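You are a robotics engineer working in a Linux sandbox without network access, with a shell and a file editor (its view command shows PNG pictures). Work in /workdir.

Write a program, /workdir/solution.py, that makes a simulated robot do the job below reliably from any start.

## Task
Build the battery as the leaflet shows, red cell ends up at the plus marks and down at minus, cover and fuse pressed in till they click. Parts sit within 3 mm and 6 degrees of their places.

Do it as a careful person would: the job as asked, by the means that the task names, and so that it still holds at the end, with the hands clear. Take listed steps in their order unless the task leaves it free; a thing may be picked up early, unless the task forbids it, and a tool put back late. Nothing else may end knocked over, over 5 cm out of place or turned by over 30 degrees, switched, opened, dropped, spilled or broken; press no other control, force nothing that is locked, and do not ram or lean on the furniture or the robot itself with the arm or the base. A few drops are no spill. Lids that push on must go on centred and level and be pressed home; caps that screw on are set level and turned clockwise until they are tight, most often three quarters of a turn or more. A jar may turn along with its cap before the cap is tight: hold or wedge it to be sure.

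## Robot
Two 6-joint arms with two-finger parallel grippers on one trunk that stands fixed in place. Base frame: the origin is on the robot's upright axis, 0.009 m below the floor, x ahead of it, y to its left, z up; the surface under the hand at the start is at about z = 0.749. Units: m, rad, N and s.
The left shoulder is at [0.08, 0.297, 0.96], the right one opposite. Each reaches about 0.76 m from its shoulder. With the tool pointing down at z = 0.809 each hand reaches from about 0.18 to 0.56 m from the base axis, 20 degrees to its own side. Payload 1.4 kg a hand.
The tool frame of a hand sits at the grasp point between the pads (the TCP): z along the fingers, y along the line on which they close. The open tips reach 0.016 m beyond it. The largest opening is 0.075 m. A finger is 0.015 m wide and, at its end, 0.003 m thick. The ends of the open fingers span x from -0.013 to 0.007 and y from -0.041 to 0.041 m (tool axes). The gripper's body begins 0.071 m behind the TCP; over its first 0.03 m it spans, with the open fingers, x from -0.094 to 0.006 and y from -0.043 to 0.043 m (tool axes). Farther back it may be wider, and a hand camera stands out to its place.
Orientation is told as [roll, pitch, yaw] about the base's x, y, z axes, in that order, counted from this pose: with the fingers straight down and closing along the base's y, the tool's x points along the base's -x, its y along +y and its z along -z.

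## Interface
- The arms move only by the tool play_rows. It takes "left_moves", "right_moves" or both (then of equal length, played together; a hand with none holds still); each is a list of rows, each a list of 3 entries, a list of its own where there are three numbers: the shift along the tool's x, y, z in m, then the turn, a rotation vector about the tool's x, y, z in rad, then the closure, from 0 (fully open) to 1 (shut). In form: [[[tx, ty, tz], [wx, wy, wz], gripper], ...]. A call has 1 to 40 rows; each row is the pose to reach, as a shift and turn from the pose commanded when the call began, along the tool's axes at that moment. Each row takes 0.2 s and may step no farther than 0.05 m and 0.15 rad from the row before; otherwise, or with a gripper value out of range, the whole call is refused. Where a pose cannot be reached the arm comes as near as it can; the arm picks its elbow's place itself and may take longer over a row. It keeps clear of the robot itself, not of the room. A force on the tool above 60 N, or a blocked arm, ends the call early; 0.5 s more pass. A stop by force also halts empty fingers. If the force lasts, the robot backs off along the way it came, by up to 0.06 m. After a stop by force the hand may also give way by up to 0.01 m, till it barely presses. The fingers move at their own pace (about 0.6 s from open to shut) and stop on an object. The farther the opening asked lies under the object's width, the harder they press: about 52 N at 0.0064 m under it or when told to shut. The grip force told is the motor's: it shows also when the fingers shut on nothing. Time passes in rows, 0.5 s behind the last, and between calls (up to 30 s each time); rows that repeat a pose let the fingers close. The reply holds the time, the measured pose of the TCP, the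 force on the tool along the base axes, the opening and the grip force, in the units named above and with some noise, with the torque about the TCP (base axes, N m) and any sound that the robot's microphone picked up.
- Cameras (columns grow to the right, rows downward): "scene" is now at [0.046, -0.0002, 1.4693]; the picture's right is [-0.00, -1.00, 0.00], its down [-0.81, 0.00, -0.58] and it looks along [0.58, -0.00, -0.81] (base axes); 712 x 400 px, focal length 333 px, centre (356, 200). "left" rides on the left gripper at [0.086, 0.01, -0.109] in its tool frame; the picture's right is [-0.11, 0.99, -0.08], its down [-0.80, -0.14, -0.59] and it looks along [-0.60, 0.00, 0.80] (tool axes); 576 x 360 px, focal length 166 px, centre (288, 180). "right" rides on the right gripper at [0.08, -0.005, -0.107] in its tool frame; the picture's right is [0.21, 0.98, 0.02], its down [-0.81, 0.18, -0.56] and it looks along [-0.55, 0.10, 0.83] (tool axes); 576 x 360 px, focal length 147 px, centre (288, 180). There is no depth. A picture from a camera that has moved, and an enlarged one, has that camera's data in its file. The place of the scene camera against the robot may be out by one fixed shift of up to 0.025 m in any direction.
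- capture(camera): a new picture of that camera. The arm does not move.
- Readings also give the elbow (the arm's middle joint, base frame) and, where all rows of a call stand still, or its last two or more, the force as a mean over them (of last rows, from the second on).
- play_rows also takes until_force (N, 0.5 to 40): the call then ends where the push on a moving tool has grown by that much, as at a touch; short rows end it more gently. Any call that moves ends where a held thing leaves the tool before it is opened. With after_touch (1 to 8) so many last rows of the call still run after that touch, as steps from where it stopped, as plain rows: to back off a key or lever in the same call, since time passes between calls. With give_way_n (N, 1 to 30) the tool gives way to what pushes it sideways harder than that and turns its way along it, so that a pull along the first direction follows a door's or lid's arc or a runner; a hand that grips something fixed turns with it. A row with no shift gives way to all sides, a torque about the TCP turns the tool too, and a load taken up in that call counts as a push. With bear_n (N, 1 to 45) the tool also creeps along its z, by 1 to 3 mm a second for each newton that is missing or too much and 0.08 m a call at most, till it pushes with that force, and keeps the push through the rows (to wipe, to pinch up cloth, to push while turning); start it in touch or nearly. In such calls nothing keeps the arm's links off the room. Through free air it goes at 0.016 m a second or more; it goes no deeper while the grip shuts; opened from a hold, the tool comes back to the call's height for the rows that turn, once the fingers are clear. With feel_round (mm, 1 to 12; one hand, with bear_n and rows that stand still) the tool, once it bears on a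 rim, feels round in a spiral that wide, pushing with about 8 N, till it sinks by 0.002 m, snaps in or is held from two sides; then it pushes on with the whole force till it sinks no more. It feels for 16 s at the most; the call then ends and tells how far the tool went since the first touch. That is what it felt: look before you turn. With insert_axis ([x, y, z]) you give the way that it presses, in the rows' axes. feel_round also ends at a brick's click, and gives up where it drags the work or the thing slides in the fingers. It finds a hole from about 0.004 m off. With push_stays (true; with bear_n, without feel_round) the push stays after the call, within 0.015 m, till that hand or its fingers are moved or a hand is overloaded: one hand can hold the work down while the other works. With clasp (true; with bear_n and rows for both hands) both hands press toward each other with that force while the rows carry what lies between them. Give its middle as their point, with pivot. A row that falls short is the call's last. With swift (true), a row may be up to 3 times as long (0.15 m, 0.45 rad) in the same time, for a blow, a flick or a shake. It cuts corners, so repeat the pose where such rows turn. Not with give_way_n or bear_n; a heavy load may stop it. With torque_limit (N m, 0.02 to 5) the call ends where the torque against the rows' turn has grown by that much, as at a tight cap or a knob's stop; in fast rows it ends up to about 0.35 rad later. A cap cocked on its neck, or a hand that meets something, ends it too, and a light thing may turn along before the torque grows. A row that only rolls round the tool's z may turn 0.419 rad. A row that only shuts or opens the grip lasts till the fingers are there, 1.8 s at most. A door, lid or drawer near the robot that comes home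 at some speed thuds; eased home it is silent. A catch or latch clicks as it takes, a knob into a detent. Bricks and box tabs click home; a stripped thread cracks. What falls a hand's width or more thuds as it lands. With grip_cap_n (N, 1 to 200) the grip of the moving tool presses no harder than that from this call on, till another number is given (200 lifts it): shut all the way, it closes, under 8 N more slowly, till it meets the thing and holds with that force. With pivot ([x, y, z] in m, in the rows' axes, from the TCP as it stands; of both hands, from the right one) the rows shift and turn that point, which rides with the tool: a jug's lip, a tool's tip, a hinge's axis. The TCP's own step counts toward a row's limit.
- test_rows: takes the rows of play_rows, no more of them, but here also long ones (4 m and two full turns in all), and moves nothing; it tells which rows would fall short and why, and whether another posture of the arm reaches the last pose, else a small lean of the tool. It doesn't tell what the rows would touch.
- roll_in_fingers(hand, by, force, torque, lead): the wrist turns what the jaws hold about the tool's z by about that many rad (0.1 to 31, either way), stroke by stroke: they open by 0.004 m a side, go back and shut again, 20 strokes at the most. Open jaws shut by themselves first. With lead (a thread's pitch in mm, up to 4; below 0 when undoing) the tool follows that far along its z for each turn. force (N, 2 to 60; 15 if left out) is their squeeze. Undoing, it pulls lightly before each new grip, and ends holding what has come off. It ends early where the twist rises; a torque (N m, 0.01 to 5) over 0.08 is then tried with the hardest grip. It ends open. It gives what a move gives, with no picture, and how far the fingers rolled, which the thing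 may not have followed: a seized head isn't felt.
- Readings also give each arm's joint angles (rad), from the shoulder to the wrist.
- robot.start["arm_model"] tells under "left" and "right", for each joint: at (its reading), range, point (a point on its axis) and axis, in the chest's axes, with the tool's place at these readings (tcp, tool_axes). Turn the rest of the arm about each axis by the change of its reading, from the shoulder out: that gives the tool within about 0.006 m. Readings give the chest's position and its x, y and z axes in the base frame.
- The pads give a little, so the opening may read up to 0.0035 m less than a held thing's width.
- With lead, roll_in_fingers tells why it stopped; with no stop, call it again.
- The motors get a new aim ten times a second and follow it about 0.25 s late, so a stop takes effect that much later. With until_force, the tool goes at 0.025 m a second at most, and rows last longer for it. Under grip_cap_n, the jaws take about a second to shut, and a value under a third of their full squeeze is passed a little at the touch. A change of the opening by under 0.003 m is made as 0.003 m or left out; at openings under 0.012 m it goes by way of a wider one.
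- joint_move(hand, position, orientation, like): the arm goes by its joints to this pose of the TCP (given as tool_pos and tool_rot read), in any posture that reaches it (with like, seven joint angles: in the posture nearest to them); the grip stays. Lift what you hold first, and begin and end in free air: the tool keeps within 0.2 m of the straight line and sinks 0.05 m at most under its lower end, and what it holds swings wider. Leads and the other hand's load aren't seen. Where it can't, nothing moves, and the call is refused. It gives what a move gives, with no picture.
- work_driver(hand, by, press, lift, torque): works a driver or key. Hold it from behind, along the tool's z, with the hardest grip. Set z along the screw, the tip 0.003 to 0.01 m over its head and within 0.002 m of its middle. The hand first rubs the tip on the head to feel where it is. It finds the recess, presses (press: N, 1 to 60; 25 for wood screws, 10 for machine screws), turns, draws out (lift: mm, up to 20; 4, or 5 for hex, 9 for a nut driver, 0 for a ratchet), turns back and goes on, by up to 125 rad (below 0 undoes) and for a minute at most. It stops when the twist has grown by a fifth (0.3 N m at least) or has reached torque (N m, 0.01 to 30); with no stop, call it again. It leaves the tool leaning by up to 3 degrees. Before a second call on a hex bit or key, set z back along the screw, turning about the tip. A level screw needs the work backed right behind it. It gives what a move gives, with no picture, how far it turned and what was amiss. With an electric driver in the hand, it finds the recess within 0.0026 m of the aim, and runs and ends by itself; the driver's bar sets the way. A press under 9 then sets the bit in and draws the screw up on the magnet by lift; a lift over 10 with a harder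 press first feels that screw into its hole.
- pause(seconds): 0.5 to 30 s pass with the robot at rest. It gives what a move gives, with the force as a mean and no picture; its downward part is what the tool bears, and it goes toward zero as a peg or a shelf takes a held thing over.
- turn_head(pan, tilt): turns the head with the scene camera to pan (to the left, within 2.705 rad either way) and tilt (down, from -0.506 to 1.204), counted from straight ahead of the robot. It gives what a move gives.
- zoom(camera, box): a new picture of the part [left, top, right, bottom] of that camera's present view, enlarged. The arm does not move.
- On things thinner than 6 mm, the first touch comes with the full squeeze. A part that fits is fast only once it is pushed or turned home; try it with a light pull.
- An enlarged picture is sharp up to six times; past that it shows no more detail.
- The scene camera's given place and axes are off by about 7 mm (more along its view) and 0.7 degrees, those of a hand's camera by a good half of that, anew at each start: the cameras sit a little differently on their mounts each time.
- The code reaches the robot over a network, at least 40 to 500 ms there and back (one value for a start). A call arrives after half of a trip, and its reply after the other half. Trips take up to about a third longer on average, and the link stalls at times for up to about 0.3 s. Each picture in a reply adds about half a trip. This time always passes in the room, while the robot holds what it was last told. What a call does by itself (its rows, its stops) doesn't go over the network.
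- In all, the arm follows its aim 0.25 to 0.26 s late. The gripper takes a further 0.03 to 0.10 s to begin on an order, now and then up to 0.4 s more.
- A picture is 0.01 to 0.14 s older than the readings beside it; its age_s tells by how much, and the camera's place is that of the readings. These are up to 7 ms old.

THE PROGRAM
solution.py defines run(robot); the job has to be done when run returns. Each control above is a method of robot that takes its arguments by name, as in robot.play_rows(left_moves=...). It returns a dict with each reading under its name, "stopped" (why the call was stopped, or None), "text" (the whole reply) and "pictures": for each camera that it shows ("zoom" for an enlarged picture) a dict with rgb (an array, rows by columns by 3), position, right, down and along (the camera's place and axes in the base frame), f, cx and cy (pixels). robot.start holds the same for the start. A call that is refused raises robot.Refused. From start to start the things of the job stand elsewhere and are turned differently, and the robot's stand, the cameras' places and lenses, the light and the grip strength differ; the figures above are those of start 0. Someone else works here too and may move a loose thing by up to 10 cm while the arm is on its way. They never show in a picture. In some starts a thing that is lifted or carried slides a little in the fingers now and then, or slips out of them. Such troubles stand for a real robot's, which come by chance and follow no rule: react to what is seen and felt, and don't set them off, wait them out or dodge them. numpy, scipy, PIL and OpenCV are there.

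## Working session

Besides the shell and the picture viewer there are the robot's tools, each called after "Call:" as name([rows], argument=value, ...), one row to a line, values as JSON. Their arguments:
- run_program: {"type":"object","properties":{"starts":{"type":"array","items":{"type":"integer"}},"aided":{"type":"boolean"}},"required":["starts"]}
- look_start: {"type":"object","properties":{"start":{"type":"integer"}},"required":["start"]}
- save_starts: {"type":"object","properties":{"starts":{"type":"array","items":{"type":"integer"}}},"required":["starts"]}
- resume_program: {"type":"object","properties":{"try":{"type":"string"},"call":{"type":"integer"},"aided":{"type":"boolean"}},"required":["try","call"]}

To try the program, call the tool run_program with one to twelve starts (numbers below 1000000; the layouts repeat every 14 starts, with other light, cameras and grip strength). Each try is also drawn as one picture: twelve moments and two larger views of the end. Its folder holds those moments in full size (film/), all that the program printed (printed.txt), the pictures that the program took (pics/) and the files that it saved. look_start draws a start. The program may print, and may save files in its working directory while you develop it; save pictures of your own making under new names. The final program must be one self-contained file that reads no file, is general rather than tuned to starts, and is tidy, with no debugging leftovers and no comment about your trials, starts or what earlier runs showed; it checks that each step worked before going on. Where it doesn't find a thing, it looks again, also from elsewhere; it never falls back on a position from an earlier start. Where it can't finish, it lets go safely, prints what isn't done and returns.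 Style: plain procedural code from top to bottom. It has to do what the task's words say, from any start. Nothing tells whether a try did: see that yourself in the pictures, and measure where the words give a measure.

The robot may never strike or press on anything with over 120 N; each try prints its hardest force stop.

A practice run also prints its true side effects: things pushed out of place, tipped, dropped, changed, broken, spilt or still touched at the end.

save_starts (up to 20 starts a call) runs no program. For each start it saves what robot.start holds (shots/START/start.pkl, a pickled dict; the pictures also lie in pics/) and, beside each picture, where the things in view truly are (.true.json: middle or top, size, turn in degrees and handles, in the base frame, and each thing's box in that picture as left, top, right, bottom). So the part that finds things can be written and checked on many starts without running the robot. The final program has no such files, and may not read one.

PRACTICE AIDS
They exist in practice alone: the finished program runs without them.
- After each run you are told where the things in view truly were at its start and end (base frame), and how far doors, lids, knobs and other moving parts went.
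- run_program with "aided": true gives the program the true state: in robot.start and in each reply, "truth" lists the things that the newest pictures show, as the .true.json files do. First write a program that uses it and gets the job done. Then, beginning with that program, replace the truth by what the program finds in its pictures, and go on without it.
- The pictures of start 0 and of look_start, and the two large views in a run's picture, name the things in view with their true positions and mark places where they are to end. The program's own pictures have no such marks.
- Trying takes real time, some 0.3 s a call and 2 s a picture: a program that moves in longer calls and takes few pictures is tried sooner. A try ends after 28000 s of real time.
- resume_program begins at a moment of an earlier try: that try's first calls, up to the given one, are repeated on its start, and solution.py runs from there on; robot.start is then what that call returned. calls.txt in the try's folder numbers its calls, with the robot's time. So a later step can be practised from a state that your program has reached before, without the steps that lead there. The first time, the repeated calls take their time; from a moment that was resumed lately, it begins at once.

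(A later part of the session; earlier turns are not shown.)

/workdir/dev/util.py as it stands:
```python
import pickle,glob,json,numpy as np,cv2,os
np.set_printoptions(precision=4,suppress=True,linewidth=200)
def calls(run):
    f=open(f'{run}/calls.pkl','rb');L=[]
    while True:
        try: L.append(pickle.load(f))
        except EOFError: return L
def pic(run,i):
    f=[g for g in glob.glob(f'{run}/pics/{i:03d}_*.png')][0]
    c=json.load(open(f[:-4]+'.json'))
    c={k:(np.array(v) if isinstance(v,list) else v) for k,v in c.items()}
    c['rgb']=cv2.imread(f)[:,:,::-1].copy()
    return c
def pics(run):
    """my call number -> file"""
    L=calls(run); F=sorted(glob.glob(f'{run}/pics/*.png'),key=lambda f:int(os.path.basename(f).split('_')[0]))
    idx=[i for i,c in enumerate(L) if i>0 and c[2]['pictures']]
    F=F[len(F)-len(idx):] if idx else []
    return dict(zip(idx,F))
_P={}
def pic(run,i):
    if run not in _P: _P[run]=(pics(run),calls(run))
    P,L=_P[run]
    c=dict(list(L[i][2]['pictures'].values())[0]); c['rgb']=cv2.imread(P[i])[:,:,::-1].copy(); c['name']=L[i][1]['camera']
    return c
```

```bash
cd /workdir
cat src/1_geometry.py src/2_motion.py src/3_vision.py
```

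```text
"""Builds the e-bike battery of the leaflet: ten cells, spacer, contact board, cover and fuse.

The kit board is drawn into easy reach by its handles and pushed back at the end. Its printed label
serves to calibrate the cameras and the arms. Every part is measured before it is taken, again in the
fingers, and once more in its place.

Shapes of the kit are given in its own millimetres and scaled by what is measured; all else is in
metres and radians in the base frame. A pose is a pair (position, rotation matrix).
"""
import functools
import itertools

import cv2
import numpy as np
from scipy.optimize import least_squares
from scipy.spatial import ConvexHull
from scipy.spatial.distance import cdist
from scipy.spatial.transform import Rotation

# ---------------------------------------------------------------- the robot

SIDE = {"left": 1.0, "right": -1.0}
OTHER = {"left": "right", "right": "left"}
UP = np.array([0.0, 0.0, 1.0])
DOWN = np.diag([-1.0, 1.0, -1.0])
UPPER_ARM, FOREARM, WRIST, CRANK = 0.264, 0.2523, 0.074, 0.2402
WRIST_IN_TOOL = np.array([-0.044, 0.0, -0.1663])
JOINT_LOW = np.array([-2.5, -1.5, 0.6, -1.48, -1.45, -1.98])
JOINT_HIGH = np.array([2.5, 2.0, 2.9, 1.48, 1.45, 1.98])
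JOINT_STIFFNESS = np.array([80.0, 80.0, 80.0, 10.0, 10.0, 10.0])
JOINT_DROOP = np.array([0, 0.0015, 0.0038, 0, 0, 0])
JOINT_GIVE = np.array([0, 0.0006, 0.002, 0.009, 0.016, 0])
FULL_OPENING = 0.075
WORK_HEIGHT = 0.757    # roughly; the hands' cameras measure it
TIP = np.array([0.0, 0.0, 0.017])

ARM = {}    # for each hand: its aim, its readings and its calibration
KIT = {}    # the board's pose and scale, the scene camera, and what is known of the parts


# ---------------------------------------------------------------- geometry

def rx(a):
    c, s = np.cos(a), np.sin(a)
    return np.array([[1, 0, 0], [0, c, -s], [0, s, c]])


def ry(a):
    c, s = np.cos(a), np.sin(a)
    return np.array([[c, 0, s], [0, 1, 0], [-s, 0, c]])


def rz(a):
    c, s = np.cos(a), np.sin(a)
    return np.array([[c, -s, 0], [s, c, 0], [0, 0, 1]])


def turn(vector):
    return cv2.Rodrigues(np.array(vector, float))[0]


def turn_vector(R):
    return Rotation.from_matrix(R).as_rotvec()


def norm(v):
    return float(np.linalg.norm(v))


def unit(v):
    return np.asarray(v, float) / max(norm(v), 1e-12)


def wrap(a, period=2 * np.pi):
    return (a + period / 2) % period - period / 2


def heading(v):
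    return np.arctan2(v[1], v[0])


def compose(a, b):
    return a[0] + a[1] @ b[0], a[1] @ b[1]


def invert(a):
    return -a[1].T @ a[0], a[1].T


def shifted(pose, by):
    return pose[0] + by, pose[1]


def between(a, b, t):
    return a[0] + t * (b[0] - a[0]), a[1] @ turn(t * turn_vector(a[1].T @ b[1]))


def tool_axes(bearing, lean=0.0, roll=0.0):
    """Fingers down, leaning so that they point toward the bearing, and rolled about their own line."""
    return rz(bearing) @ ry(-lean) @ rz(roll) @ DOWN


def shoulder(hand):
    return np.array([0.06, 0.3 * SIDE[hand], 0.96])


def forward(hand, q):
    a, b, c = q[1], q[1] + q[2] - CRANK, q[1] + q[2] + q[3]
    out = 0.02 + UPPER_ARM * np.sin(a) + FOREARM * np.sin(b) + WRIST * np.sin(c)
    up = UPPER_ARM * np.cos(a) + FOREARM * np.cos(b) + WRIST * np.cos(c)
    R = rz(q[0]) @ ry(c) @ rx(q[4]) @ rz(q[5])
    return shoulder(hand) + rz(q[0]) @ [out, 0, up] - R @ WRIST_IN_TOOL, R


def inverse(hand, pose):
    """Joint angles for a pose; beyond the reach they come out with a straight elbow."""
    w = pose[0] + pose[1] @ WRIST_IN_TOOL - shoulder(hand)
    bearing = heading(w)
    M = rz(-bearing) @ pose[1]
    c = np.arctan2(M[0, 2], M[2, 2]) % (2 * np.pi)
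    M = ry(-c) @ M
    out, up = np.hypot(w[0], w[1]) - 0.02 - WRIST * np.sin(c), w[2] - WRIST * np.cos(c)
    bend = np.arccos(np.clip((out ** 2 + up ** 2 - UPPER_ARM ** 2 - FOREARM ** 2) / (2 * UPPER_ARM * FOREARM), -1, 1))
    a = np.arctan2(out, up) - np.arctan2(FOREARM * np.sin(bend), UPPER_ARM + FOREARM * np.cos(bend))
    return np.array([bearing, a, bend + CRANK, c - a - bend - CRANK,
                     np.arctan2(-M[1, 2], M[2, 2]), np.arctan2(-M[0, 1], M[0, 0])])


def joint_margin(q):
    return min((q - JOINT_LOW).min(), (JOINT_HIGH - q).min())


def jacobian(hand, q, point=(0, 0, 0)):
    """Shift of a point given in the tool frame, and turn of the tool, for each joint (6 x 6)."""
    p, R = forward(hand, q)
    columns = []
    for d in np.eye(6) * 1e-5:
        p1, R1 = forward(hand, q + d)
        W = R1 @ R.T
        columns.append(np.r_[p1 - p + (R1 - R) @ point, W[2, 1], W[0, 2], W[1, 0]] / 1e-5)
    return np.array(columns).T


def weight_torques(q):
    c = q[1] + q[2] + q[3]
    hand = 0.5 * (ry(c) @ rx(q[4]))[:, 2]
    pitch = 0.96 * np.sin(c) + hand[0]
    elbow = pitch + 4.9 * np.sin(q[1] + q[2] - CRANK)
    return np.array([0, elbow + 8.2 * np.sin(q[1]), elbow, pitch, -hand[1] * np.cos(c), 0])


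def joint_error(q, errors):
    """How far the links lie from the motors' readings: the errors of the zeros, and the give under weight."""
    return errors[:6] + JOINT_DROOP + JOINT_GIVE * weight_torques(q)


def reading_shift(q, errors):
    """The readings make up for most of the shift that the wrist's zeros cause, though less as the elbow straightens."""
    shift = errors[6:9] + [0.004 + 0.228 * errors[3], 0.16 * errors[4], -0.041 * errors[3]]
    return shift / (1 + (20 * shift @ rz(q[0])[:, 0] / max(q[2] - CRANK, 0.3)) ** 2)


def stooped(hand, pose, way=1):
    """The pose with the tilt of the arm's mount added, or taken off."""
    return compose((0.96 * UP, turn((0.0026 * SIDE[hand] * way, -0.014 * way, 0))), shifted(pose, -0.96 * UP))


def link_pose(hand, q, errors):
    links = inverse(hand, shifted(forward(hand, q), reading_shift(q, errors))) + joint_error(q, errors)
    return stooped(hand, forward(hand, links))


def true_pose(hand, q=None):
    """Where the tool is at these readings of the motors, or at the present ones."""
    arm = ARM[hand]
    return link_pose(hand, (arm["q"] if q is None else q) + arm["local"], arm["errors"])


def motor_angles(hand, pose):
    errors = ARM[hand]["errors"]
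    q = inverse(hand, stooped(hand, pose, -1))
    if q[2] < CRANK + 0.01:
        return q
    pose = forward(hand, q - joint_error(q - errors[:6], errors))
    for _ in range(2):
        q = inverse(hand, shifted(pose, -reading_shift(q, errors)))
    return q - ARM[hand]["local"]


def reachable(hand, pose):
    return joint_margin(motor_angles(hand, pose)) > 0


# ---------------------------------------------------------------- moving

def take_readings(reply):
    KIT["clicks"] += any(sound in str(reply.get("heard")) for sound in ("click", "snap"))
    for hand, arm in ARM.items():
        R = Rotation.from_euler("xyz", reply[hand + "_tool_rot"]).as_matrix() @ DOWN
        arm["q"] = inverse(hand, (np.array(reply[hand + "_tool_pos"]), R))
        arm["width"] = reply[hand + "_width"]
        arm["force"] = np.array(reply[hand + "_wrist_force"])


def set_up(robot):
    KIT.clear()
    KIT.update(scale=0.001, f=robot.start["pictures"]["scene"]["f"], board=(WORK_HEIGHT * UP, np.eye(3)),
               loose=[], built=[], failed=[], clicks=0)
    for hand in SIDE:
        model, picture = robot.start["arm_model"][hand], robot.start["pictures"][hand]
        pose = np.add(model["tcp"], robot.start["chest position"]), Rotation.from_matrix(model["tool_axes"]).as_matrix().T
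        ARM[hand] = {"aim": inverse(hand, pose), "opening": FULL_OPENING, "f": picture["f"],
                     "mount": compose(invert(pose), camera_pose(picture)), "errors": np.zeros(15),
                     "local": np.zeros(6), "moves": np.zeros(6), "tips": [], "sightings": [],
                     "lag": np.array([0.006, 0.003, 0.0175, 0.02, 0.018, 0.0145]),
                     "sag": np.array([0, 0.004, 0.003, 0, 0, 0])}
    take_readings(robot.start)


def joint_lag(hand, q):
    """How far friction keeps each joint behind its aim."""
    return ARM[hand]["lag"] + [0, 0.0027 * abs(weight_torques(q)[1]), 0, 0, 0, 0]


def renew_aims(robot):
    """Gives each arm an absolute aim, from which the relative rows can be counted. Any stop resets both."""
    for hand, arm in ARM.items():
        arm["aim"] = arm["q"]
        for rise in (0.0, 0.01, 0.03):
            p, R = shifted(forward(hand, np.clip(arm["q"], JOINT_LOW - 0.04, JOINT_HIGH + 0.04)), rise * UP)
            try:
                take_readings(robot.joint_move(hand=hand, position=p.tolist(),
                                               orientation=Rotation.from_matrix(R @ DOWN).as_euler("xyz").tolist()))
            except robot.Refused:
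                continue
            arm["aim"] = inverse(hand, (p, R))
            break


def play(robot, aims):
    """Plays a list of joint aims for one or both hands. Tells if they ran to their end."""
    poses = {hand: [forward(hand, ARM[hand]["aim"])] for hand in aims}
    for row in zip(*aims.values()):
        ends = {hand: (poses[hand][-1], forward(hand, np.clip(q, JOINT_LOW - [0, 0, 0.15, 0.045, 0.07, 0.07], JOINT_HIGH + 0.045)))
                for hand, q in zip(aims, row)}
        n = 1 + int(max(max(norm(b[0] - a[0]) / 0.049, norm(turn_vector(a[1].T @ b[1])) / 0.148) for a, b in ends.values()))
        for hand, (a, b) in ends.items():
            poses[hand] += [between(a, b, (i + 1) / n) for i in range(n)]
    for first in range(0, len(next(iter(poses.values()))) - 1, 40):
        moves = {}
        for hand, path in poses.items():
            closure = float(np.clip(1 - ARM[hand]["opening"] / FULL_OPENING, 0, 1))
            part = path[first + 1:first + 41]
            steps = [compose(invert(path[first]), pose) for pose in part]
            moves[hand + "_moves"] = [[p.tolist(), turn_vector(R).tolist(), closure] for p, R in steps]
            ARM[hand]["aim"] = inverse(hand, part[-1])
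        try:
            reply = robot.play_rows(**moves)
            take_readings(reply)
        except robot.Refused as refusal:
            reply = {"stopped": str(refusal) or "refused"}
        if reply["stopped"] or "out of reach" in reply["text"]:
            print("A move was stopped:", reply["stopped"] or "out of reach")
            renew_aims(robot)
            return False
    return True


def lead_friction(hand, path):
    """Aims that make the joints follow the path in spite of their friction, and each joint's last way."""
    arm = ARM[hand]
    path = np.array(path)
    ways, aims = np.zeros_like(path), path.copy()
    for j, least in enumerate((0.0015, 0.004, 0.004, 0.003, 0.003, 0.003)):
        way, mark = 0.0, path[0, j]
        for k in range(1, len(path)):
            if way * (path[k, j] - mark) > 0:
                mark = path[k, j]
            else:
                ahead = path[k:, j] - mark
                far = ahead[np.abs(ahead) > least]
                if len(far) and np.sign(far[0]) != way and np.abs(ahead[:2]).max() > least:
                    way = np.sign(far[0])
                    aims[k, j] = mark + way * max(abs(ahead[0]), min(1.5 * (way * ahead).max(), 3 * least))
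            ways[k, j] = way
    ways[0] = ways[1]
    aims = [q + way * joint_lag(hand, q) - arm["sag"] for q, way in zip([*aims, path[-1]], [*ways, ways[-1]])]
    return aims + aims[-1:], ways[-1]


def glide(robot, routes, speed=0.2, free=True):
    """Takes one or both hands smoothly along lists of motor angles. In free air the friction is learnt."""
    routes = {hand: np.array([ARM[hand]["q"], *route]) for hand, route in routes.items()}
    lengths = {}
    for hand, route in routes.items():
        poses = [forward(hand, q) for q in route]
        lengths[hand] = np.cumsum([0] + [max(norm(b[0] - a[0]), 0.33 * norm(turn_vector(a[1].T @ b[1])), 1e-6)
                                         for a, b in zip(poses, poses[1:])])
    n = 1 + int(max(s[-1] for s in lengths.values()) / (0.2 * speed))
    pace = np.ones(n) if n < 2 else np.r_[0.5, np.ones(n - 1), 0.6, 0.25]
    share = np.r_[0, np.cumsum(pace) / pace.sum()]
    aims, ways, paths = {}, {}, {}
    for hand, route in routes.items():
        paths[hand] = np.array([np.interp(share * lengths[hand][-1], lengths[hand], column) for column in route.T]).T
        aims[hand], ways[hand] = lead_friction(hand, paths[hand])
    if not play(robot, aims):
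        return False
    for hand, path in paths.items():
        arm = ARM[hand]
        ran = free & (np.abs(path[-1] - path[max(0, len(path) - 5)]) > 0.02)
        error = np.clip(arm["q"] - path[-1], -0.012, 0.012) * ran * np.maximum(0.07, 1 / (arm["moves"] + 3))
        arm["lag"] -= error * ways[hand]
        arm["sag"] += error * [0.3, 1, 1, 0.7, 0.3, 0.3]
        arm["moves"] += ran
        print("glide", hand, ((arm["q"] - path[-1]) * 1000).round(), ((forward(hand, arm["q"])[0] - forward(hand, path[-1])[0]) * 1000).round(1), ways[hand], arm["force"], arm["width"])  # DEV
    return True


def straight(hand, poses):
    """Motor angles along straight lines from the present pose through the given ones."""
    route = []
    for a, b in zip([true_pose(hand), *poses], poses):
        n = 1 + int(max(norm(b[0] - a[0]) / 0.02, norm(turn_vector(a[1].T @ b[1])) / 0.15))
        route += [np.clip(motor_angles(hand, between(a, b, (i + 1) / n)), JOINT_LOW, JOINT_HIGH) for i in range(n)]
    return route


def move(robot, hand, *poses, speed=0.1, free=True):
    return glide(robot, {hand: straight(hand, poses)}, speed, free)


def set_opening(robot, hand, opening):
    ARM[hand]["opening"] = opening
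    play(robot, {hand: [ARM[hand]["aim"]] * 3})
    return ARM[hand]["width"]


def rest_pose(hand):
    """Beside the board, with the hand's camera looking over it from under the fingers."""
    return np.array([0.31, 0.44 * SIDE[hand], 0.99]), tool_axes(-0.65 * SIDE[hand], 0.62)


def rest_angles(hand):
    return motor_angles(hand, rest_pose(hand))


def shortfall(hand, goal, points):
    """What points of the tool lack of their places at the goal, and how each joint moves them."""
    p, R = true_pose(hand)
    return goal[0] - p + points @ (goal[1] - R).T, np.array([jacobian(hand, ARM[hand]["q"], point)[:3] for point in points])


def trim(robot, hand, goal, points, tolerance):
    """Turns the wrist till a swing of the shoulder alone would bring the points to the goal. Tells if any turn was needed.

    Small moves of all joints at once are not precise; the wrist's alone are.
    """
    for attempt in range(7):
        miss, J = shortfall(hand, goal, points)
        swing = J[:, :2, 1] / J[:, 2, 1].mean()
        miss = (miss[:, :2] - swing * miss[:, 2].mean()).ravel() / np.sqrt(len(points))
        J = (J[:, :2, 3:] - swing[..., None] * J[:, 2, 3:].mean(0)).reshape(-1, 3) / np.sqrt(len(points))
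        step = np.linalg.solve(J.T @ J + np.diag([1e-4, 1e-4, 2e-4]), J.T @ miss)
        step = np.sign(step) * np.maximum(np.abs(step), 0.0031) * (np.abs(step) * np.linalg.norm(J, axis=0) > 0.5 * tolerance)
        print("trim", hand, round(norm(miss) * 1000, 2), (step * 1000).round(1), (ARM[hand]["q"] * 1000).round(1))  # DEV
        if norm(miss) < tolerance * (1 + 0.1 * attempt) or not step.any():
            break
        if not play(robot, {hand: lead_friction(hand, [ARM[hand]["q"], ARM[hand]["q"] + np.r_[0, 0, 0, step]])[0]}):
            break
    return attempt > 0


def strain(hand, force, point=TIP):
    """How far the joints' aims must lie ahead for the point of the tool to push with this force."""
    return jacobian(hand, inverse(hand, true_pose(hand)), point)[:3].T @ force / JOINT_STIFFNESS


def bear(robot, hand, force, point=TIP, rub=0.0, aside=0.0):
    """Pushes down with so many newtons; if asked, also rubbing round with a sideways force, or with a steady one."""
    arm = ARM[hand]
    aim = arm["q"] - arm["sag"] + strain(hand, aside - force * UP, point)
    aims = list(np.linspace(arm["aim"], aim, 5)[1:])
    if rub:
        aims += [aim + rub * min(1, (20 - k) / 6) * (strain(hand, rz(k)[:, 0], point) + [0, 0, 0, 0, 0, 0.02 * np.sin(0.6 * k)]) for k in range(21)]
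    return play(robot, {hand: aims})


# ---------------------------------------------------------------- cameras and edges

def camera_pose(picture):
    axes = np.c_[picture["right"], picture["down"], picture["along"]]
    return np.array(picture["position"], float), Rotation.from_matrix(axes).as_matrix()


def nudged(pose, x):
    """The pose shifted by x[:3] and turned about itself by x[3:6]."""
    return pose[0] + x[:3], turn(x[3:6]) @ pose[1]


def hand_camera(hand, pose):
    return compose(pose, nudged(ARM[hand]["mount"], ARM[hand]["errors"][9:]))


def project(view, points):
    d = (np.asarray(points, float) - view["pose"][0]) @ view["pose"][1]
    return view["centre"] + view["f"] * d[..., :2] / np.maximum(d[..., 2:], 1e-4)


def on_level(view, pixels, z):
    """Where the rays of these pixels meet the height z."""
    flat = (np.asarray(pixels, float) - view["centre"]) / view["f"]
    rays = np.concatenate([flat, np.ones_like(flat[..., :1])], -1) @ view["pose"][1].T
    return view["pose"][0] + rays * (z - view["pose"][0][2]) / np.minimum(rays[..., 2:], -1e-3)


def as_view(picture, camera):
    """A picture with the best known pose of its camera."""
    view = {"camera": camera, "f": picture["f"], "centre": np.array([picture["cx"], picture["cy"]]),
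            "image": cv2.GaussianBlur(picture["rgb"].astype(np.float32), (0, 0), 0.8)}
    if camera == "scene":
        view["pose"] = KIT["camera"]
    else:
        view["q"] = ARM[camera]["q"] = inverse(camera, compose(camera_pose(picture), invert(ARM[camera]["mount"])))
        view["pose"] = hand_camera(camera, true_pose(camera))
    return view


def whole_view(camera, pose=None):
    if camera == "scene":
        return {"pose": KIT["camera"], "f": KIT["f"], "centre": np.array([356.0, 200.0])}
    return {"pose": hand_camera(camera, pose or true_pose(camera)), "f": ARM[camera]["f"], "centre": np.array([288.0, 180.0])}


def look(robot, camera, points):
    """An enlarged picture that holds the given points."""
    view = whole_view(camera)
    size = 2 * view["centre"]
    pixels = project(view, points)
    half = size / 2 * min(1.0, max(1 / 6, *(np.ptp(pixels, axis=0) / size)))
    middle = np.clip((pixels.min(0) + pixels.max(0)) / 2, half, size - half)
    box = [int(round(c)) for c in (*(middle - half), *(middle + half))]
    return as_view(robot.zoom(camera=camera, box=box)["pictures"]["zoom"], camera)


def look_at(robot, camera, point, detail=2.2):
    """A picture around the point, with about so many pixels to the millimetre."""
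    view = whole_view(camera)
    span = view["pose"][1][:, :2] @ view["centre"] / (1000 * detail)
    return look(robot, camera, [point - span, point + span])


def sample(image, pixels):
    at = (pixels - 0.5).astype(np.float32)
    return cv2.remap(image, at[..., 0], at[..., 1], cv2.INTER_LINEAR, borderMode=cv2.BORDER_REPLICATE)


def in_picture(view, pixels, border=2):
    return np.all((pixels > border) & (pixels < np.array(view["image"].shape[1::-1]) - border), axis=-1)


# An outline has a row for each of its points: place, direction (the inside is on its left), and how the
# colour changes from inside to outside (zeros where any change will do).

def circle(x, y, z, radius, n=16, change=(0, 0, 0)):
    a = (np.arange(n) + 0.5) * 2 * np.pi / n
    return np.c_[x + radius * np.cos(a), y + radius * np.sin(a), np.full(n, z), -np.sin(a), np.cos(a), np.zeros(n),
                 np.tile(change, (n, 1))]


def line(a, b, step=4.0, change=(0, 0, 0)):
    a, b = np.array(a, float), np.array(b, float)
    n = max(2, int(norm(b - a) / step))
    return np.c_[a + np.outer((np.arange(n) + 0.5) / n, b - a), np.tile(np.r_[unit(b - a), change], (n, 1))]


def rectangle(x, y, z, dx, dy, step=4.0, change=(0, 0, 0)):
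    c = [(x + dx, y - dy, z), (x + dx, y + dy, z), (x - dx, y + dy, z), (x - dx, y - dy, z)]
    return np.vstack([line(c[i], c[(i + 1) % 4], step, change) for i in range(4)])


def at(pose, millimetres):
    """Points given in a part's own millimetres, in the base frame."""
    return pose[0] + KIT["scale"] * np.asarray(millimetres, float) @ pose[1].T


def within(pose, points):
    """Points of the base frame, in a part's own millimetres."""
    return (points - pose[0]) @ pose[1] / KIT["scale"]


def corners(low, high):
    return np.array(list(itertools.product(*zip(low, high))), float)


def placed(outline, pose):
    return np.c_[at(pose, outline[:, :3]), outline[:, 3:6] @ pose[1].T, outline[:, 6:]]


def traced(view, outline):
    """The outline in the picture: its pixels, and the directions along it and outward across it."""
    pixels = project(view, outline[:, :3])
    along = project(view, outline[:, :3] + 1e-4 * outline[:, 3:6]) - pixels
    along /= np.linalg.norm(along, axis=1, keepdims=True) + 1e-12
    return pixels, along, np.c_[-along[:, 1], along[:, 0]]


def contrast(view, outline, pixels, across):
    """How plainly, from 0 to 1, the outline's edges show at these pixels."""
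    slope = sample(view["image"], pixels + across) - sample(view["image"], pixels - across)
    return np.clip(np.where(outline[:, 6:].any(1), (slope * outline[:, 6:]).sum(-1), np.abs(slope).mean(-1)) / 20, 0, 1)


def best_shift(view, outline, reach):
    """The shift in the picture, within reach, that lays the whole outline best on edges."""
    if len(outline) < 12:
        return np.zeros(2)
    pixels, _, across = traced(view, outline)
    shifts = np.array(list(itertools.product(np.linspace(-reach, reach, 2 * int(reach / 1.35) + 1), repeat=2)))
    scores = contrast(view, outline, pixels + shifts[:, None], 1.5 * across).sum(1)
    return shifts[np.argmax((scores + 3) * (1 - 0.15 * (shifts ** 2).sum(1) / reach ** 2))]


def find_edges(view, outline, seen, reach):
    """Searches across the outline. Gives the edge pixels, their normals and how well each was seen."""
    pixels, along, across = traced(view, outline)
    if reach > 8:
        pixels, reach = pixels + best_shift(view, outline[seen & in_picture(view, pixels)], reach), 5
    offsets = np.arange(-reach - 1.5, reach + 1.6, 0.5)
    grid = pixels[:, None] + offsets[None, :, None] * across[:, None]
    profile = sum(sample(view["image"], grid + k * along[:, None]) for k in (-1.2, 0, 1.2)) / 3
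    slope, offsets, change = profile[:, 2:] - profile[:, :-2], offsets[1:-1], outline[:, 6:9]
    slope = np.where(change.any(1)[:, None], np.einsum("nok,nk->no", slope, change), np.linalg.norm(slope, axis=2) / 1.7)
    peaks = (slope[:, 1:-1] >= slope[:, :-2]) & (slope[:, 1:-1] > slope[:, 2:])
    score = np.sqrt(np.maximum(slope[:, 1:-1] * peaks - 1.0, 0)) * np.exp(-0.5 * (offsets[1:-1] / (0.8 * reach)) ** 2)
    k, i = score.argmax(1) + 1, np.arange(len(outline))
    a, b, c = slope[i, k - 1], slope[i, k], slope[i, k + 1]
    found = offsets[k] + 0.25 * np.clip((a - c) / np.minimum(a - 2 * b + c, -1e-6), -1, 1)
    weight = np.clip((b - 1.5) / 5.0, 0, 1) * (score.max(1) > 0) * in_picture(view, pixels)
    return pixels + found[:, None] * across, across, weight


def fit_edges(model, spread, reaches=(6, 4, 3, 2), start=None):
    """Finds the x, expected within spread of zero, at which model(x) lies on the pictures' edges.

    model(x) lists (view, outline, which of its points can be seen). Gives x, its covariance, which
    points are in sight and which lie on an edge.
    """
    spread = np.array(spread, float)
    x = np.zeros(len(spread)) if start is None else np.array(start, float)
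    for reach in reaches:
        parts = model(x)
        edges = [find_edges(*part, reach) for part in parts]
        shown = np.concatenate([seen & in_picture(view, project(view, outline[:, :3])) for view, outline, seen in parts])
        weight = np.concatenate([e[2] for e in edges]) * shown

        def misses(y):
            return np.concatenate([((project(view, outline[:, :3]) - e[0]) * e[1]).sum(1)
                                   for (view, outline, _), e in zip(model(y), edges)])

        miss = misses(x)
        J = np.stack([(misses(x + d) - miss) / 1e-3 for d in np.diag(spread * 1e-3)], 1)
        step = np.zeros(len(x))
        for width in (1.2, 0.8, 0.5, 0.4, 0.4):
            w = weight / (1 + ((miss + J @ step) / (width * reach)) ** 2) ** 2
            H = J.T @ (J * w[:, None]) + np.eye(len(x))
            step = -np.linalg.solve(H, J.T @ (w * miss) + x / spread)
        x = x + step * spread
    hits = (np.abs(miss + J @ step) < 0.5 * reach) & (weight > 0.2)
    KIT["last_fit"] = (model(x), shown, hits)  # DEV
    return x, np.linalg.inv(H) * np.outer(spread, spread), shown, hits
```

```bash
cd /workdir && cat src/8_handle.py
```

```text
# ---------------------------------------------------------------- taking and putting

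FINGERTIPS = TIP + [[0, -0.01, 0], [0, 0.01, 0]]


def lifted(hand, pose, height):
    """Motor angles for the pose raised to this height, with the tool leaning outward as far as that needs."""
    axis = unit(np.cross(pose[0] - shoulder(hand), UP))
    tries = [motor_angles(hand, (np.r_[pose[0][:2], height], turn(lean * axis) @ pose[1])) for lean in np.arange(0, 0.8, 0.03)]
    return np.clip(next((q for q in tries if joint_margin(q) > 0), max(tries, key=joint_margin)), JOINT_LOW, JOINT_HIGH)


def route_to(hand, end, held=None):
    """Motor angles up from where the hand is, across above everything, and down to the end pose."""
    start, maps = true_pose(hand), height_maps(others(held))
    cloud = gripper_cloud(hand, 5 * round(200 * ARM[hand]["width"]))
    if held:
        cloud = np.vstack([cloud, held["grip"][0] + part_cloud(held["kind"]) @ held["grip"][1].T])
    for height in np.arange(min(start[0][2], end[0][2], 0.99), 1.0, 0.01):
        across = np.linspace(*[lifted(hand, pose, max(height, pose[0][2])) for pose in (start, end)], 30)
        if not any(crowding(maps, shifted(true_pose(hand, q), -0.018 * UP), cloud) for q in across):
            break
    up, down = [[lifted(hand, pose, z) for z in np.arange(pose[0][2], height, 0.015)] for pose in (start, end)]
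    return up[1:] + list(across) + down[::-1]


def travel(robot, hand, end, held=None):
    return glide(robot, {hand: route_to(hand, end, held)}, 0.12 if held else 0.17)


def go_to_rest(robot, *hands):
    glide(robot, {hand: route_to(hand, rest_pose(hand)) for hand in hands}, 0.17)
    for hand in hands:
        ARM[hand]["local"] = np.zeros(6)


def refit(views, part, spread, holder=None, odds=0.8, reach=12):
    """Brings the part's pose and the arms' calibration into line with the pictures. Tells if the part is there."""
    before = part["pose"], {hand: arm["local"] for hand, arm in ARM.items()}
    from_hands = [view for view in views if view["camera"] in ARM]
    for reaches in ((reach, 5, 4), (4, 3, 2, 2)):
        pose, corrections, met, missed = fit_part(views, part, spread, reaches, True, holder)
        for view in from_hands:
            correct_arm(view, corrections[view["camera"]])
        part["pose"] = compose(true_pose(holder), pose) if holder else pose
    dev_fit(views, part, before, met, missed, holder)  # DEV
    if met < max(15, odds * missed):
        part["pose"] = before[0]
        for view in from_hands:
            correct_arm(view, before[1][view["camera"]] - ARM[view["camera"]]["local"])
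        return False
    if holder:
        part["grip"] = pose
    return True


def start_from_best(views, part, poses, spread):
    """Gives the part that one of the poses from which it fits the pictures best, and tells which it is."""
    scores = []
    for pose in poses:
        part["pose"] = pose
        met, missed = fit_part(views, part, spread, (14, 4, 3, 3), True)[2:]
        scores.append((met - missed) / (met + missed + 20))
    print("guesses", np.round(scores, 2))  # DEV
    part["pose"] = poses[np.argmax(scores)]
    return np.argmax(scores)


def close_views(robot, cameras, part, point, marks=()):
    views = [look_at(robot, camera, point, 3.6 if part["kind"] == "fuse" else 2.2) for camera in cameras]
    for view in views:
        if view["camera"] in ARM:
            align_hand(view, marks)
    return views


def likeliest_grip(views, hand, part):
    """Tries all the ways in which the part may have slid and swung between the pads."""
    tool, pad = true_pose(hand), mid_pad(6)
    step, swing = (0.0005, 0.06) if part["kind"] == "fuse" else (0.001, 0.025)
    slides = step * np.array([(x, 0, z) for x in range(-14, 15) for z in range(-14, 15)])
    outlines, found = [], []
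    for view in views:
        outline, seen = visible_outline(view, part)
        outline = outline[seen & in_picture(view, project(view, at(part["pose"], outline[:, :3])))]
        outlines += [(view, outline[::1 + len(outline) // 90])] * (len(outline) > 0)
    for angle in swing * np.arange(-12, 13):
        grip = compose((pad - ry(angle) @ pad, ry(angle)), part["grip"])
        scores = -np.linalg.norm(slides, axis=1) / step - abs(angle) / swing
        for view, outline in outlines:
            outline = placed(outline, compose(tool, grip))
            across = traced(view, outline)[2] * max(1, 0.8 * step * view["f"] / norm(view["pose"][0] - tool[0]))
            scores += contrast(view, outline, project(view, outline[:, :3] + (slides @ tool[1].T)[:, None]), across).sum(1)
        found.append((scores.max(), shifted(grip, slides[scores.argmax()])))
    grip = max(found, key=lambda f: f[0])[1]
    print("slid", ((compose(grip, invert(part["grip"]))[0] + (grip[1] @ part["grip"][1].T - np.eye(3)) @ pad) * 1000).round(1), np.degrees(turn_vector(grip[1] @ part["grip"][1].T)[1]).round(1))  # DEV
    return grip


def measure_held(robot, hand, part, focus):
    """Measures how the part lies in the fingers. Tells if it was seen there."""
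    part["pose"] = compose(true_pose(hand), part["grip"])
    views = close_views(robot, ("scene", OTHER[hand], hand), part, focus)
    part["pose"] = compose(true_pose(hand), part["grip"])
    part["pose"] = compose(true_pose(hand), likeliest_grip(views, hand, part))
    return refit(views, part, IN_FINGERS, hand, reach=5 if part["kind"] in ("cell", "fuse") else 20)


def holding(hand, hold):
    return -0.0045 < ARM[hand]["width"] - hold["width"] < 0.003


def height_left(hand, goal, points):
    return -shortfall(hand, goal, points)[0][:, 2].mean()


def swing_to(hand, goal, points):
    """Motor angles after the swing of the shoulder that brings the points to their height at the goal."""
    miss, J = shortfall(hand, goal, points)
    return ARM[hand]["q"] + [0, miss[:, 2].mean() / J[:, 2, 1].mean(), 0, 0, 0, 0]


def take(robot, plan):
    """Picks the part up as planned. Tells if it is in the fingers."""
    hand, part, hold = plan["hand"], plan["part"], plan["grasp"]
    part["pose"] = pose = plan["from"]
    ARM[hand].update(opening=hold["opening"] / 1000, local=np.zeros(6))
    if not travel(robot, hand, shifted(compose(pose, hold["approach"]), 0.02 * UP)):
        return False
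    middle, spread = middle_of(part), spread_of(part)
    views = close_views(robot, ("scene", hand), part, middle, KIT["loose"])
    reverse = compose((middle - rz(np.pi) @ middle, rz(np.pi)), pose)
    if part["kind"] == "fuse" and abs(pose[1][2, 2]) < 0.5 and start_from_best(views, part, [pose, reverse], spread):
        print("The fuse lies the other way round.")
        return False
    if not (refit(views, part, spread) or refit(views[1:], part, spread, odds=0.4 if KIT["failed"] else 1.2)):
        print("The", part["kind"], "is not where it was.")
        forget(part)
        KIT["near_views"] = views[1:]
        return False
    goal, room = compose(part["pose"], hold["pose"]), hold["opening"] / 1000 - hold["width"]
    rise = 0.005 if room > 0.011 else 0.017
    above = [shifted(compose(part["pose"], hold[name]), rise * UP) for name in ("approach", "pose")]
    if not move(robot, hand, *above, speed=0.05) or height_left(hand, goal, FINGERTIPS) > rise + 0.009:
        print("The way to the", part["kind"], "is blocked.")
        return False
    trim(robot, hand, shifted(goal, (rise - 0.005) * UP), FINGERTIPS, np.clip(room / 10, 0.0005, 0.0014))
    glide(robot, {hand: [swing_to(hand, shifted(goal, max(rise - 0.008, 0) * UP), FINGERTIPS)]}, 0.02, False)
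    if rise > 0.008:
        move(robot, hand, goal, speed=0.02, free=False)
    print("at grasp", (compose(invert(goal), true_pose(hand))[0] * 1000).round(1))  # DEV
    if norm(true_pose(hand)[0] - goal[0]) < 0.006:
        set_opening(robot, hand, 0.0)
        found, nominal = compose(invert(true_pose(hand)), part["pose"]), invert(hold["pose"])
        part["grip"] = np.where([1, 0, 1], found[0], nominal[0]), nominal[1]
        print("gripped", ARM[hand]["width"], round(hold["width"], 4), (compose(invert(goal), true_pose(hand))[0] * 1000).round(1))  # DEV
        if holding(hand, hold) and move(robot, hand, shifted(true_pose(hand), 0.022 * UP), speed=0.05, free=False) and holding(hand, hold):
            return True
    print("The", part["kind"], "was not gripped.")
    let_go(robot, hand, hold["opening"])
    return False


def let_go(robot, hand, opening):
    """Stops pushing, opens the fingers to so many millimetres, or less if they jam between things, and draws them back."""
    bear(robot, hand, 0)
    held = ARM[hand]["width"]
    if set_opening(robot, hand, opening / 1000) < opening / 1000 - 0.0015:
        set_opening(robot, hand, max((held + ARM[hand]["width"]) / 2, held + 0.004))
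    pose = backed(true_pose(hand))
    move(robot, hand, pose, shifted(pose, 0.02 * UP), speed=0.05, free=False)


def lowest_points(part, pose):
    """Points of the held part, in the tool's frame, that lead the way as it is lowered to the pose."""
    points = np.vstack(SOLIDS[part["kind"]])
    heights = points[:, 2] * np.sign(pose[1][2, 2])
    points = points[heights < heights.min() + 1]
    return at(part["grip"], points.mean(0, keepdims=True) if part["kind"] == "cell" else points[np.argsort(points @ [0.1, 1, 0.1])[[0, -1]]])


def tool_for(part, pose):
    """The tool's pose that has the held part at this pose."""
    return compose(pose, invert(part["grip"]))


def carry(robot, plan, pose):
    """Brings the held part to this pose. Tells if it is still in the fingers."""
    hand, part = plan["hand"], plan["part"]
    ARM[hand]["local"] = ARM[hand]["local"] / 2
    return travel(robot, hand, tool_for(part, pose), part) and holding(hand, plan["grasp"])


def put_down(robot, plan):
    """Sets the held part on a free place."""
    hand, part = plan["hand"], plan["part"]
    if carry(robot, plan, shifted(plan["to"], 0.02 * UP)):
        measure_held(robot, hand, part, middle_of(dict(part, pose=plan["to"])) + 0.02 * UP)
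        goal = tool_for(part, plan["to"])
        move(robot, hand, shifted(goal, 0.012 * UP), shifted(goal, (plan["drop"] or -0.005) * UP), speed=0.03, free=False)
    let_go(robot, hand, plan["grasp"]["opening"])
    part.update(pose=plan["to"], propped=False)


def put_aside(robot, plan):
    """Sets the held part on the best free place for this grasp, or else back where it was."""
    part, key = plan["part"], (plan["hand"], plan["number"])
    maps = height_maps(others(part))
    tables = [stand(maps, part["kind"], pose, [(0, 0)]) for pose in spare_poses(maps, part)]
    ways = [table[key] for table in tables if key in table] or [(0, plan["from"])]
    put_down(robot, dict(plan, to=min(ways, key=lambda way: way[0])[1], drop=0))


def watch(robot, hand, point):
    """Brings the hand's camera near to the point, from its own side."""
    R = rest_pose(hand)[1]
    ARM[hand]["opening"] = 0.0
    travel(robot, hand, (point + [-0.07, 0.27 * SIDE[hand], 0.11] - R @ ARM[hand]["mount"][0], R))


def lower_in(robot, plan, goal, points):
    """Lowers the held part from the mouth of its seat step by step, rubbing it round if it sticks. Tells if it is in far enough."""
    hand, (_, entry, _, enough) = plan["hand"], np.multiply(SEATS[plan["part"]["kind"]], KIT["scale"])
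    end, forces = plan["drop"] if plan["drop"] > 0.004 else -0.004, [3, 6]
    left, stuck = height_left(hand, goal, points), False
    while left > min(enough, plan["drop"] + 0.003) and holding(hand, plan["grasp"]):
        if stuck and (not forces or left > entry + 0.006) or norm(shortfall(hand, goal, points)[0].mean(0)[:2]) > 0.008:
            return left < enough
        if stuck:
            bear(robot, hand, forces.pop(0), points.mean(0), 1.5)
        else:
            step = 0.01 if left > entry - 0.004 else 0.025
            move(robot, hand, shifted(goal, max(left - step, end) * UP), speed=0.03, free=False)
        left, stuck = height_left(hand, goal, points), height_left(hand, goal, points) > left - 0.004
        print("lowered", len(forces), (shortfall(hand, goal, points)[0].mean(0) * 1000).round(1), plan["drop"])  # DEV
    return left < enough


def wedge_in(robot, plan, goal, points):
    """Works the lower blade of the held fuse into the slot, then draws the other in after it. Tells if the cameras show them there."""
    hand, part, seat = plan["hand"], plan["part"], seat_pose("fuse", None)
    outward = unit((seat[0] - shoulder(hand)) * [1, 1, 0])
    for force, draw in ((3, 0), (6, 0), (9, 0), (7, 2.5), (0, 0)):
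        bear(robot, hand, force, points.mean(0), aside=force / 3 * outward - draw * seat[1][:, 1])
        print("wedging", (shortfall(hand, goal, points)[0].mean(0) * 1000).round(1), ARM[hand]["force"])  # DEV
    seen = measure_held(robot, hand, part, seat[0] + 0.007 * UP)
    u, v, z = within(seat, part["pose"][0])
    print("wedged", seen, np.round([u, v, z], 1), np.degrees(np.arcsin(part["pose"][1][:, 2] @ seat[1]))[:2].round(1))  # DEV
    return seen and abs(u) < 1.2 and abs(v) < 3.5 and z < SEATS["fuse"][3]


def insert(robot, plan):
    """Brings the held part over its seat and puts it in. Tells if it went in."""
    hand, part, seat = plan["hand"], plan["part"], plan["to"]
    _, entry, clear, _ = np.multiply(SEATS[part["kind"]], KIT["scale"])
    focus, fine = seat[0] + entry * UP, part["kind"] == "fuse"
    if not carry(robot, plan, shifted(seat, (clear + 0.018) * UP)):
        return False
    if fine:
        watch(robot, OTHER[hand], focus)
    for attempt in range(3):
        if not holding(hand, plan["grasp"]) or not measure_held(robot, hand, part, focus):
            return False
        goal, points = tool_for(part, seat), lowest_points(part, seat)
        rises = np.linspace(max(height_left(hand, goal, points), entry + 0.012), entry + 0.006, 6)
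        if not glide(robot, {hand: [lifted(hand, goal, goal[0][2] + z) for z in rises]}, 0.05) or not holding(hand, plan["grasp"]):
            return False
        for _ in range(3 if fine or attempt else 1):
            measure_held(robot, hand, part, focus)
            goal, points = tool_for(part, seat), lowest_points(part, seat)
            if not trim(robot, hand, shifted(goal, entry * UP), points, 0.0005):
                break
        if height_left(hand, goal, points) < entry + 0.014:
            glide(robot, {hand: [swing_to(hand, shifted(goal, (entry - 0.003) * UP), points)]}, 0.02, False)
            print("entering", (shortfall(hand, shifted(goal, entry * UP), points)[0].mean(0) * 1000).round(1))  # DEV
            if (wedge_in if fine else lower_in)(robot, plan, goal, points):
                return True
        clear_of_it = shifted(true_pose(hand), (0.014 + max(entry - height_left(hand, goal, points), 0)) * UP)
        if move(robot, hand, clear_of_it, speed=0.04, free=False) and true_pose(hand)[0][2] < clear_of_it[0][2] - 0.01:
            return True    # it holds against a light pull
        print("The", part["kind"], "did not go in.")
    return False


def top_of(part):
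    axis = part["pose"][1][:, 2]
    return part["pose"][0] + axis * np.sign(axis[2]) * KIT["scale"] * np.vstack(SOLIDS[part["kind"]])[:, 2].max()


def press_home(robot, part, most):
    """Presses on the part's top with the fingers a little apart, harder and harder till a little past its click."""
    maps, opening, ways = height_maps(others(None)), 9, []
    for hand, lean, bearing in itertools.product(SIDE, (0, 2, 4, 7, 10, 15, 20), range(-90, 91, 15) if part["kind"] == "cell" else [0]):
        R = KIT["board"][1] @ tool_axes(*np.radians([bearing, lean]))
        ways.append((pose_cost(maps, hand, (top_of(part) + 0.005 * UP - R @ TIP, R), opening, 0.003) + lean / 2, hand, R))
    cost, hand, R = min(ways, key=lambda way: way[0])
    ARM[hand].update(opening=opening / 1000, local=np.zeros(6))
    if cost < np.inf and travel(robot, hand, (top_of(part) + 0.02 * UP - R @ TIP, R)):
        refit(close_views(robot, ("scene", hand), part, top_of(part), [part]), part, STANDING_PROUD)
        goal, clicks = (top_of(part) - R @ TIP, R), KIT["clicks"]
        move(robot, hand, shifted(goal, 0.006 * UP), speed=0.04)
        trim(robot, hand, goal, TIP[None], 0.0007)
        glide(robot, {hand: [swing_to(hand, shifted(goal, -0.002 * UP), TIP[None])]}, 0.02, False)
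        leeway = (0.0045, 0.007) + np.abs(top_of(part) - part["pose"][0])[:2]
        for force in range(5, most + 1, 5):
            if force > most or not bear(robot, hand, force) or np.any(np.abs(shortfall(hand, goal, TIP[None])[0][0, :2]) > leeway):
                break
            if KIT["clicks"] > clicks:
                most = min(most, force + 10)
            print("press", force, (shortfall(hand, goal, TIP[None])[0][0] * 1000).round(1), ARM[hand]["force"], ARM[hand]["width"])  # DEV
        print("pressed", force, KIT["clicks"] - clicks, R[2, 2])  # DEV
        let_go(robot, hand, opening)
    go_to_rest(robot, hand)


def drag_board(robot, goal):
    """Leads the held board to the goal and past it by as much as the wrists give, pushing harder while it lags."""
    past = shifted(goal, 0.005 * unit(goal[0] - KIT["board"][0]))
    starts = {hand: true_pose(hand) for hand in SIDE}
    ends = {hand: compose(past, compose(invert(KIT["board"]), starts[hand])) for hand in SIDE}
    forces = {hand: 2 * unit(ends[hand][0] - starts[hand][0]) for hand in SIDE}
    steps = 1 + int(max(norm(ends[hand][0] - starts[hand][0]) for hand in SIDE) / 0.02)
    for step in range(1, steps + 9):
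        poses = {hand: between(starts[hand], ends[hand], min(step / steps, 1)) for hand in SIDE}
        aims = {hand: motor_angles(hand, poses[hand]) - ARM[hand]["sag"] + strain(hand, forces[hand]) for hand in SIDE}
        ran = play(robot, {hand: list(np.linspace(ARM[hand]["aim"], aims[hand], 5)[1:]) for hand in SIDE})
        lags = {hand: (poses[hand][0] - true_pose(hand)[0]) * [1, 1, 0] for hand in SIDE}
        print("slide", *[(d * 1000).round(1)[:2] for d in lags.values()], *[f.round(1)[:2] for f in forces.values()])  # DEV
        forces = {hand: forces[hand] + 80 * lags[hand] for hand in SIDE}
        if not ran or max(map(norm, forces.values())) > 14 or (step >= steps and max(map(norm, lags.values())) < 0.005):
            break
    put_board(shifted(goal, sum(true_pose(hand)[0] - ends[hand][0] for hand in SIDE) * [0.5, 0.5, 0]))
    play(robot, {hand: list(np.linspace(arm["aim"], arm["q"] - arm["sag"], 5)) for hand, arm in ARM.items()})


def slide_board(robot, goal):
    """Takes the board by both handles and slides it to the goal."""
    maps, grips = height_maps(others(None)), {}
    for hand, side in SIDE.items():
        holds = [grasp((u, side * HANDLE_V, HANDLE_TOP - 4), R, mid_pad(8), 8)["pose"] for u in (-30, 0, 30) for R in leaning(0, range(0, 45, 5))]
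        costs = [pose_cost(maps, hand, compose(KIT["board"], hold), 26) + (0 if reachable(hand, compose(goal, hold)) else np.inf) for hold in holds]
        if min(costs) == np.inf:
            return False
        grips[hand] = compose(KIT["board"], holds[np.argmin(costs)])
        ARM[hand].update(opening=0.026, local=np.zeros(6))
    arrived = (glide(robot, {hand: route_to(hand, shifted(grips[hand], 0.04 * UP)) for hand in SIDE}, 0.17)
               and glide(robot, {hand: straight(hand, [grips[hand]]) for hand in SIDE}, 0.05))
    if arrived and all(0.003 < set_opening(robot, hand, 0.0) < 0.012 for hand in SIDE):
        drag_board(robot, goal)
    for hand in SIDE:
        set_opening(robot, hand, 0.026)
    glide(robot, {hand: straight(hand, [shifted(true_pose(hand), 0.045 * UP)]) for hand in SIDE}, 0.05, False)
    go_to_rest(robot, *SIDE)
    return find_board(robot)
```

```bash
cd /workdir && ./lg.sh 051_start190 0 20; ls runs/051_start190 runs/051_start190/pics; cat v.py; cat lg.sh
```

```text
[6] board 0
[6] board 0.296229802513465
[6] board 0.296229802513465
[6] board 0.2872531418312388
[9] board 0
[9] board 0.3141831238779174
[9] board 0.3141831238779174
[9] board 0.27827648114901254
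[12] board 0
[12] board 0.31597845601436264
[12] board 0.31597845601436264
[12] board 0.31597845601436264
[15] board 0
[15] board 0.3074141048824593
[15] board 0.3074141048824593
[15] board 0.25493716337522443
[15] Not done: the kit board was not found, and nothing is built.
runs/051_start190:
calls.pkl
calls.txt
film
film.png
log.txt
pics
printed.txt
solution.py

runs/051_start190/pics:
000_left.json
000_left.png
000_right.json
000_right.png
000_scene.json
000_scene.png
006_scene.json
006_scene.png
007_zoom.json
007_zoom.png
009_scene.json
009_scene.png
010_zoom.json
010_zoom.png
012_scene.json
012_scene.png
013_zoom.json
013_zoom.png
015_scene.json
015_scene.png
016_zoom.json
016_zoom.png
import sys; sys.path.insert(0,'/workdir/dev')
from util import *
import cv2,numpy as np
rows=[]
for a in sys.argv[1:]:
    run,ns=a.split(':')
    ims=[]
    for n in ns.split(','):
        im=cv2.imread(f'/workdir/runs/{run}/fit{int(n[1:]):03d}.jpg') if n[0]=='f' else pic('/workdir/runs/'+run,int(n))['rgb'][:,:,::-1]
        ims.append(np.pad(im,((0,400-im.shape[0]),(0,0),(0,0))))
    rows.append(np.hstack(ims))
W=max(i.shape[1] for i in rows)
cv2.imwrite('/workdir/a.png',np.vstack([np.pad(i,((0,0),(0,W-i.shape[1]),(0,0))) for i in rows]))
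#!/bin/bash
# lg.sh RUN from to [exclude regex]
awk -F'[][]' -v a=$2 -v b=$3 '$2>=a && $2<=b' /workdir/runs/$1/log.txt | grep -v "${4:-glide\|trim}" | sed 's/  */ /g' | cut -c1-170
```

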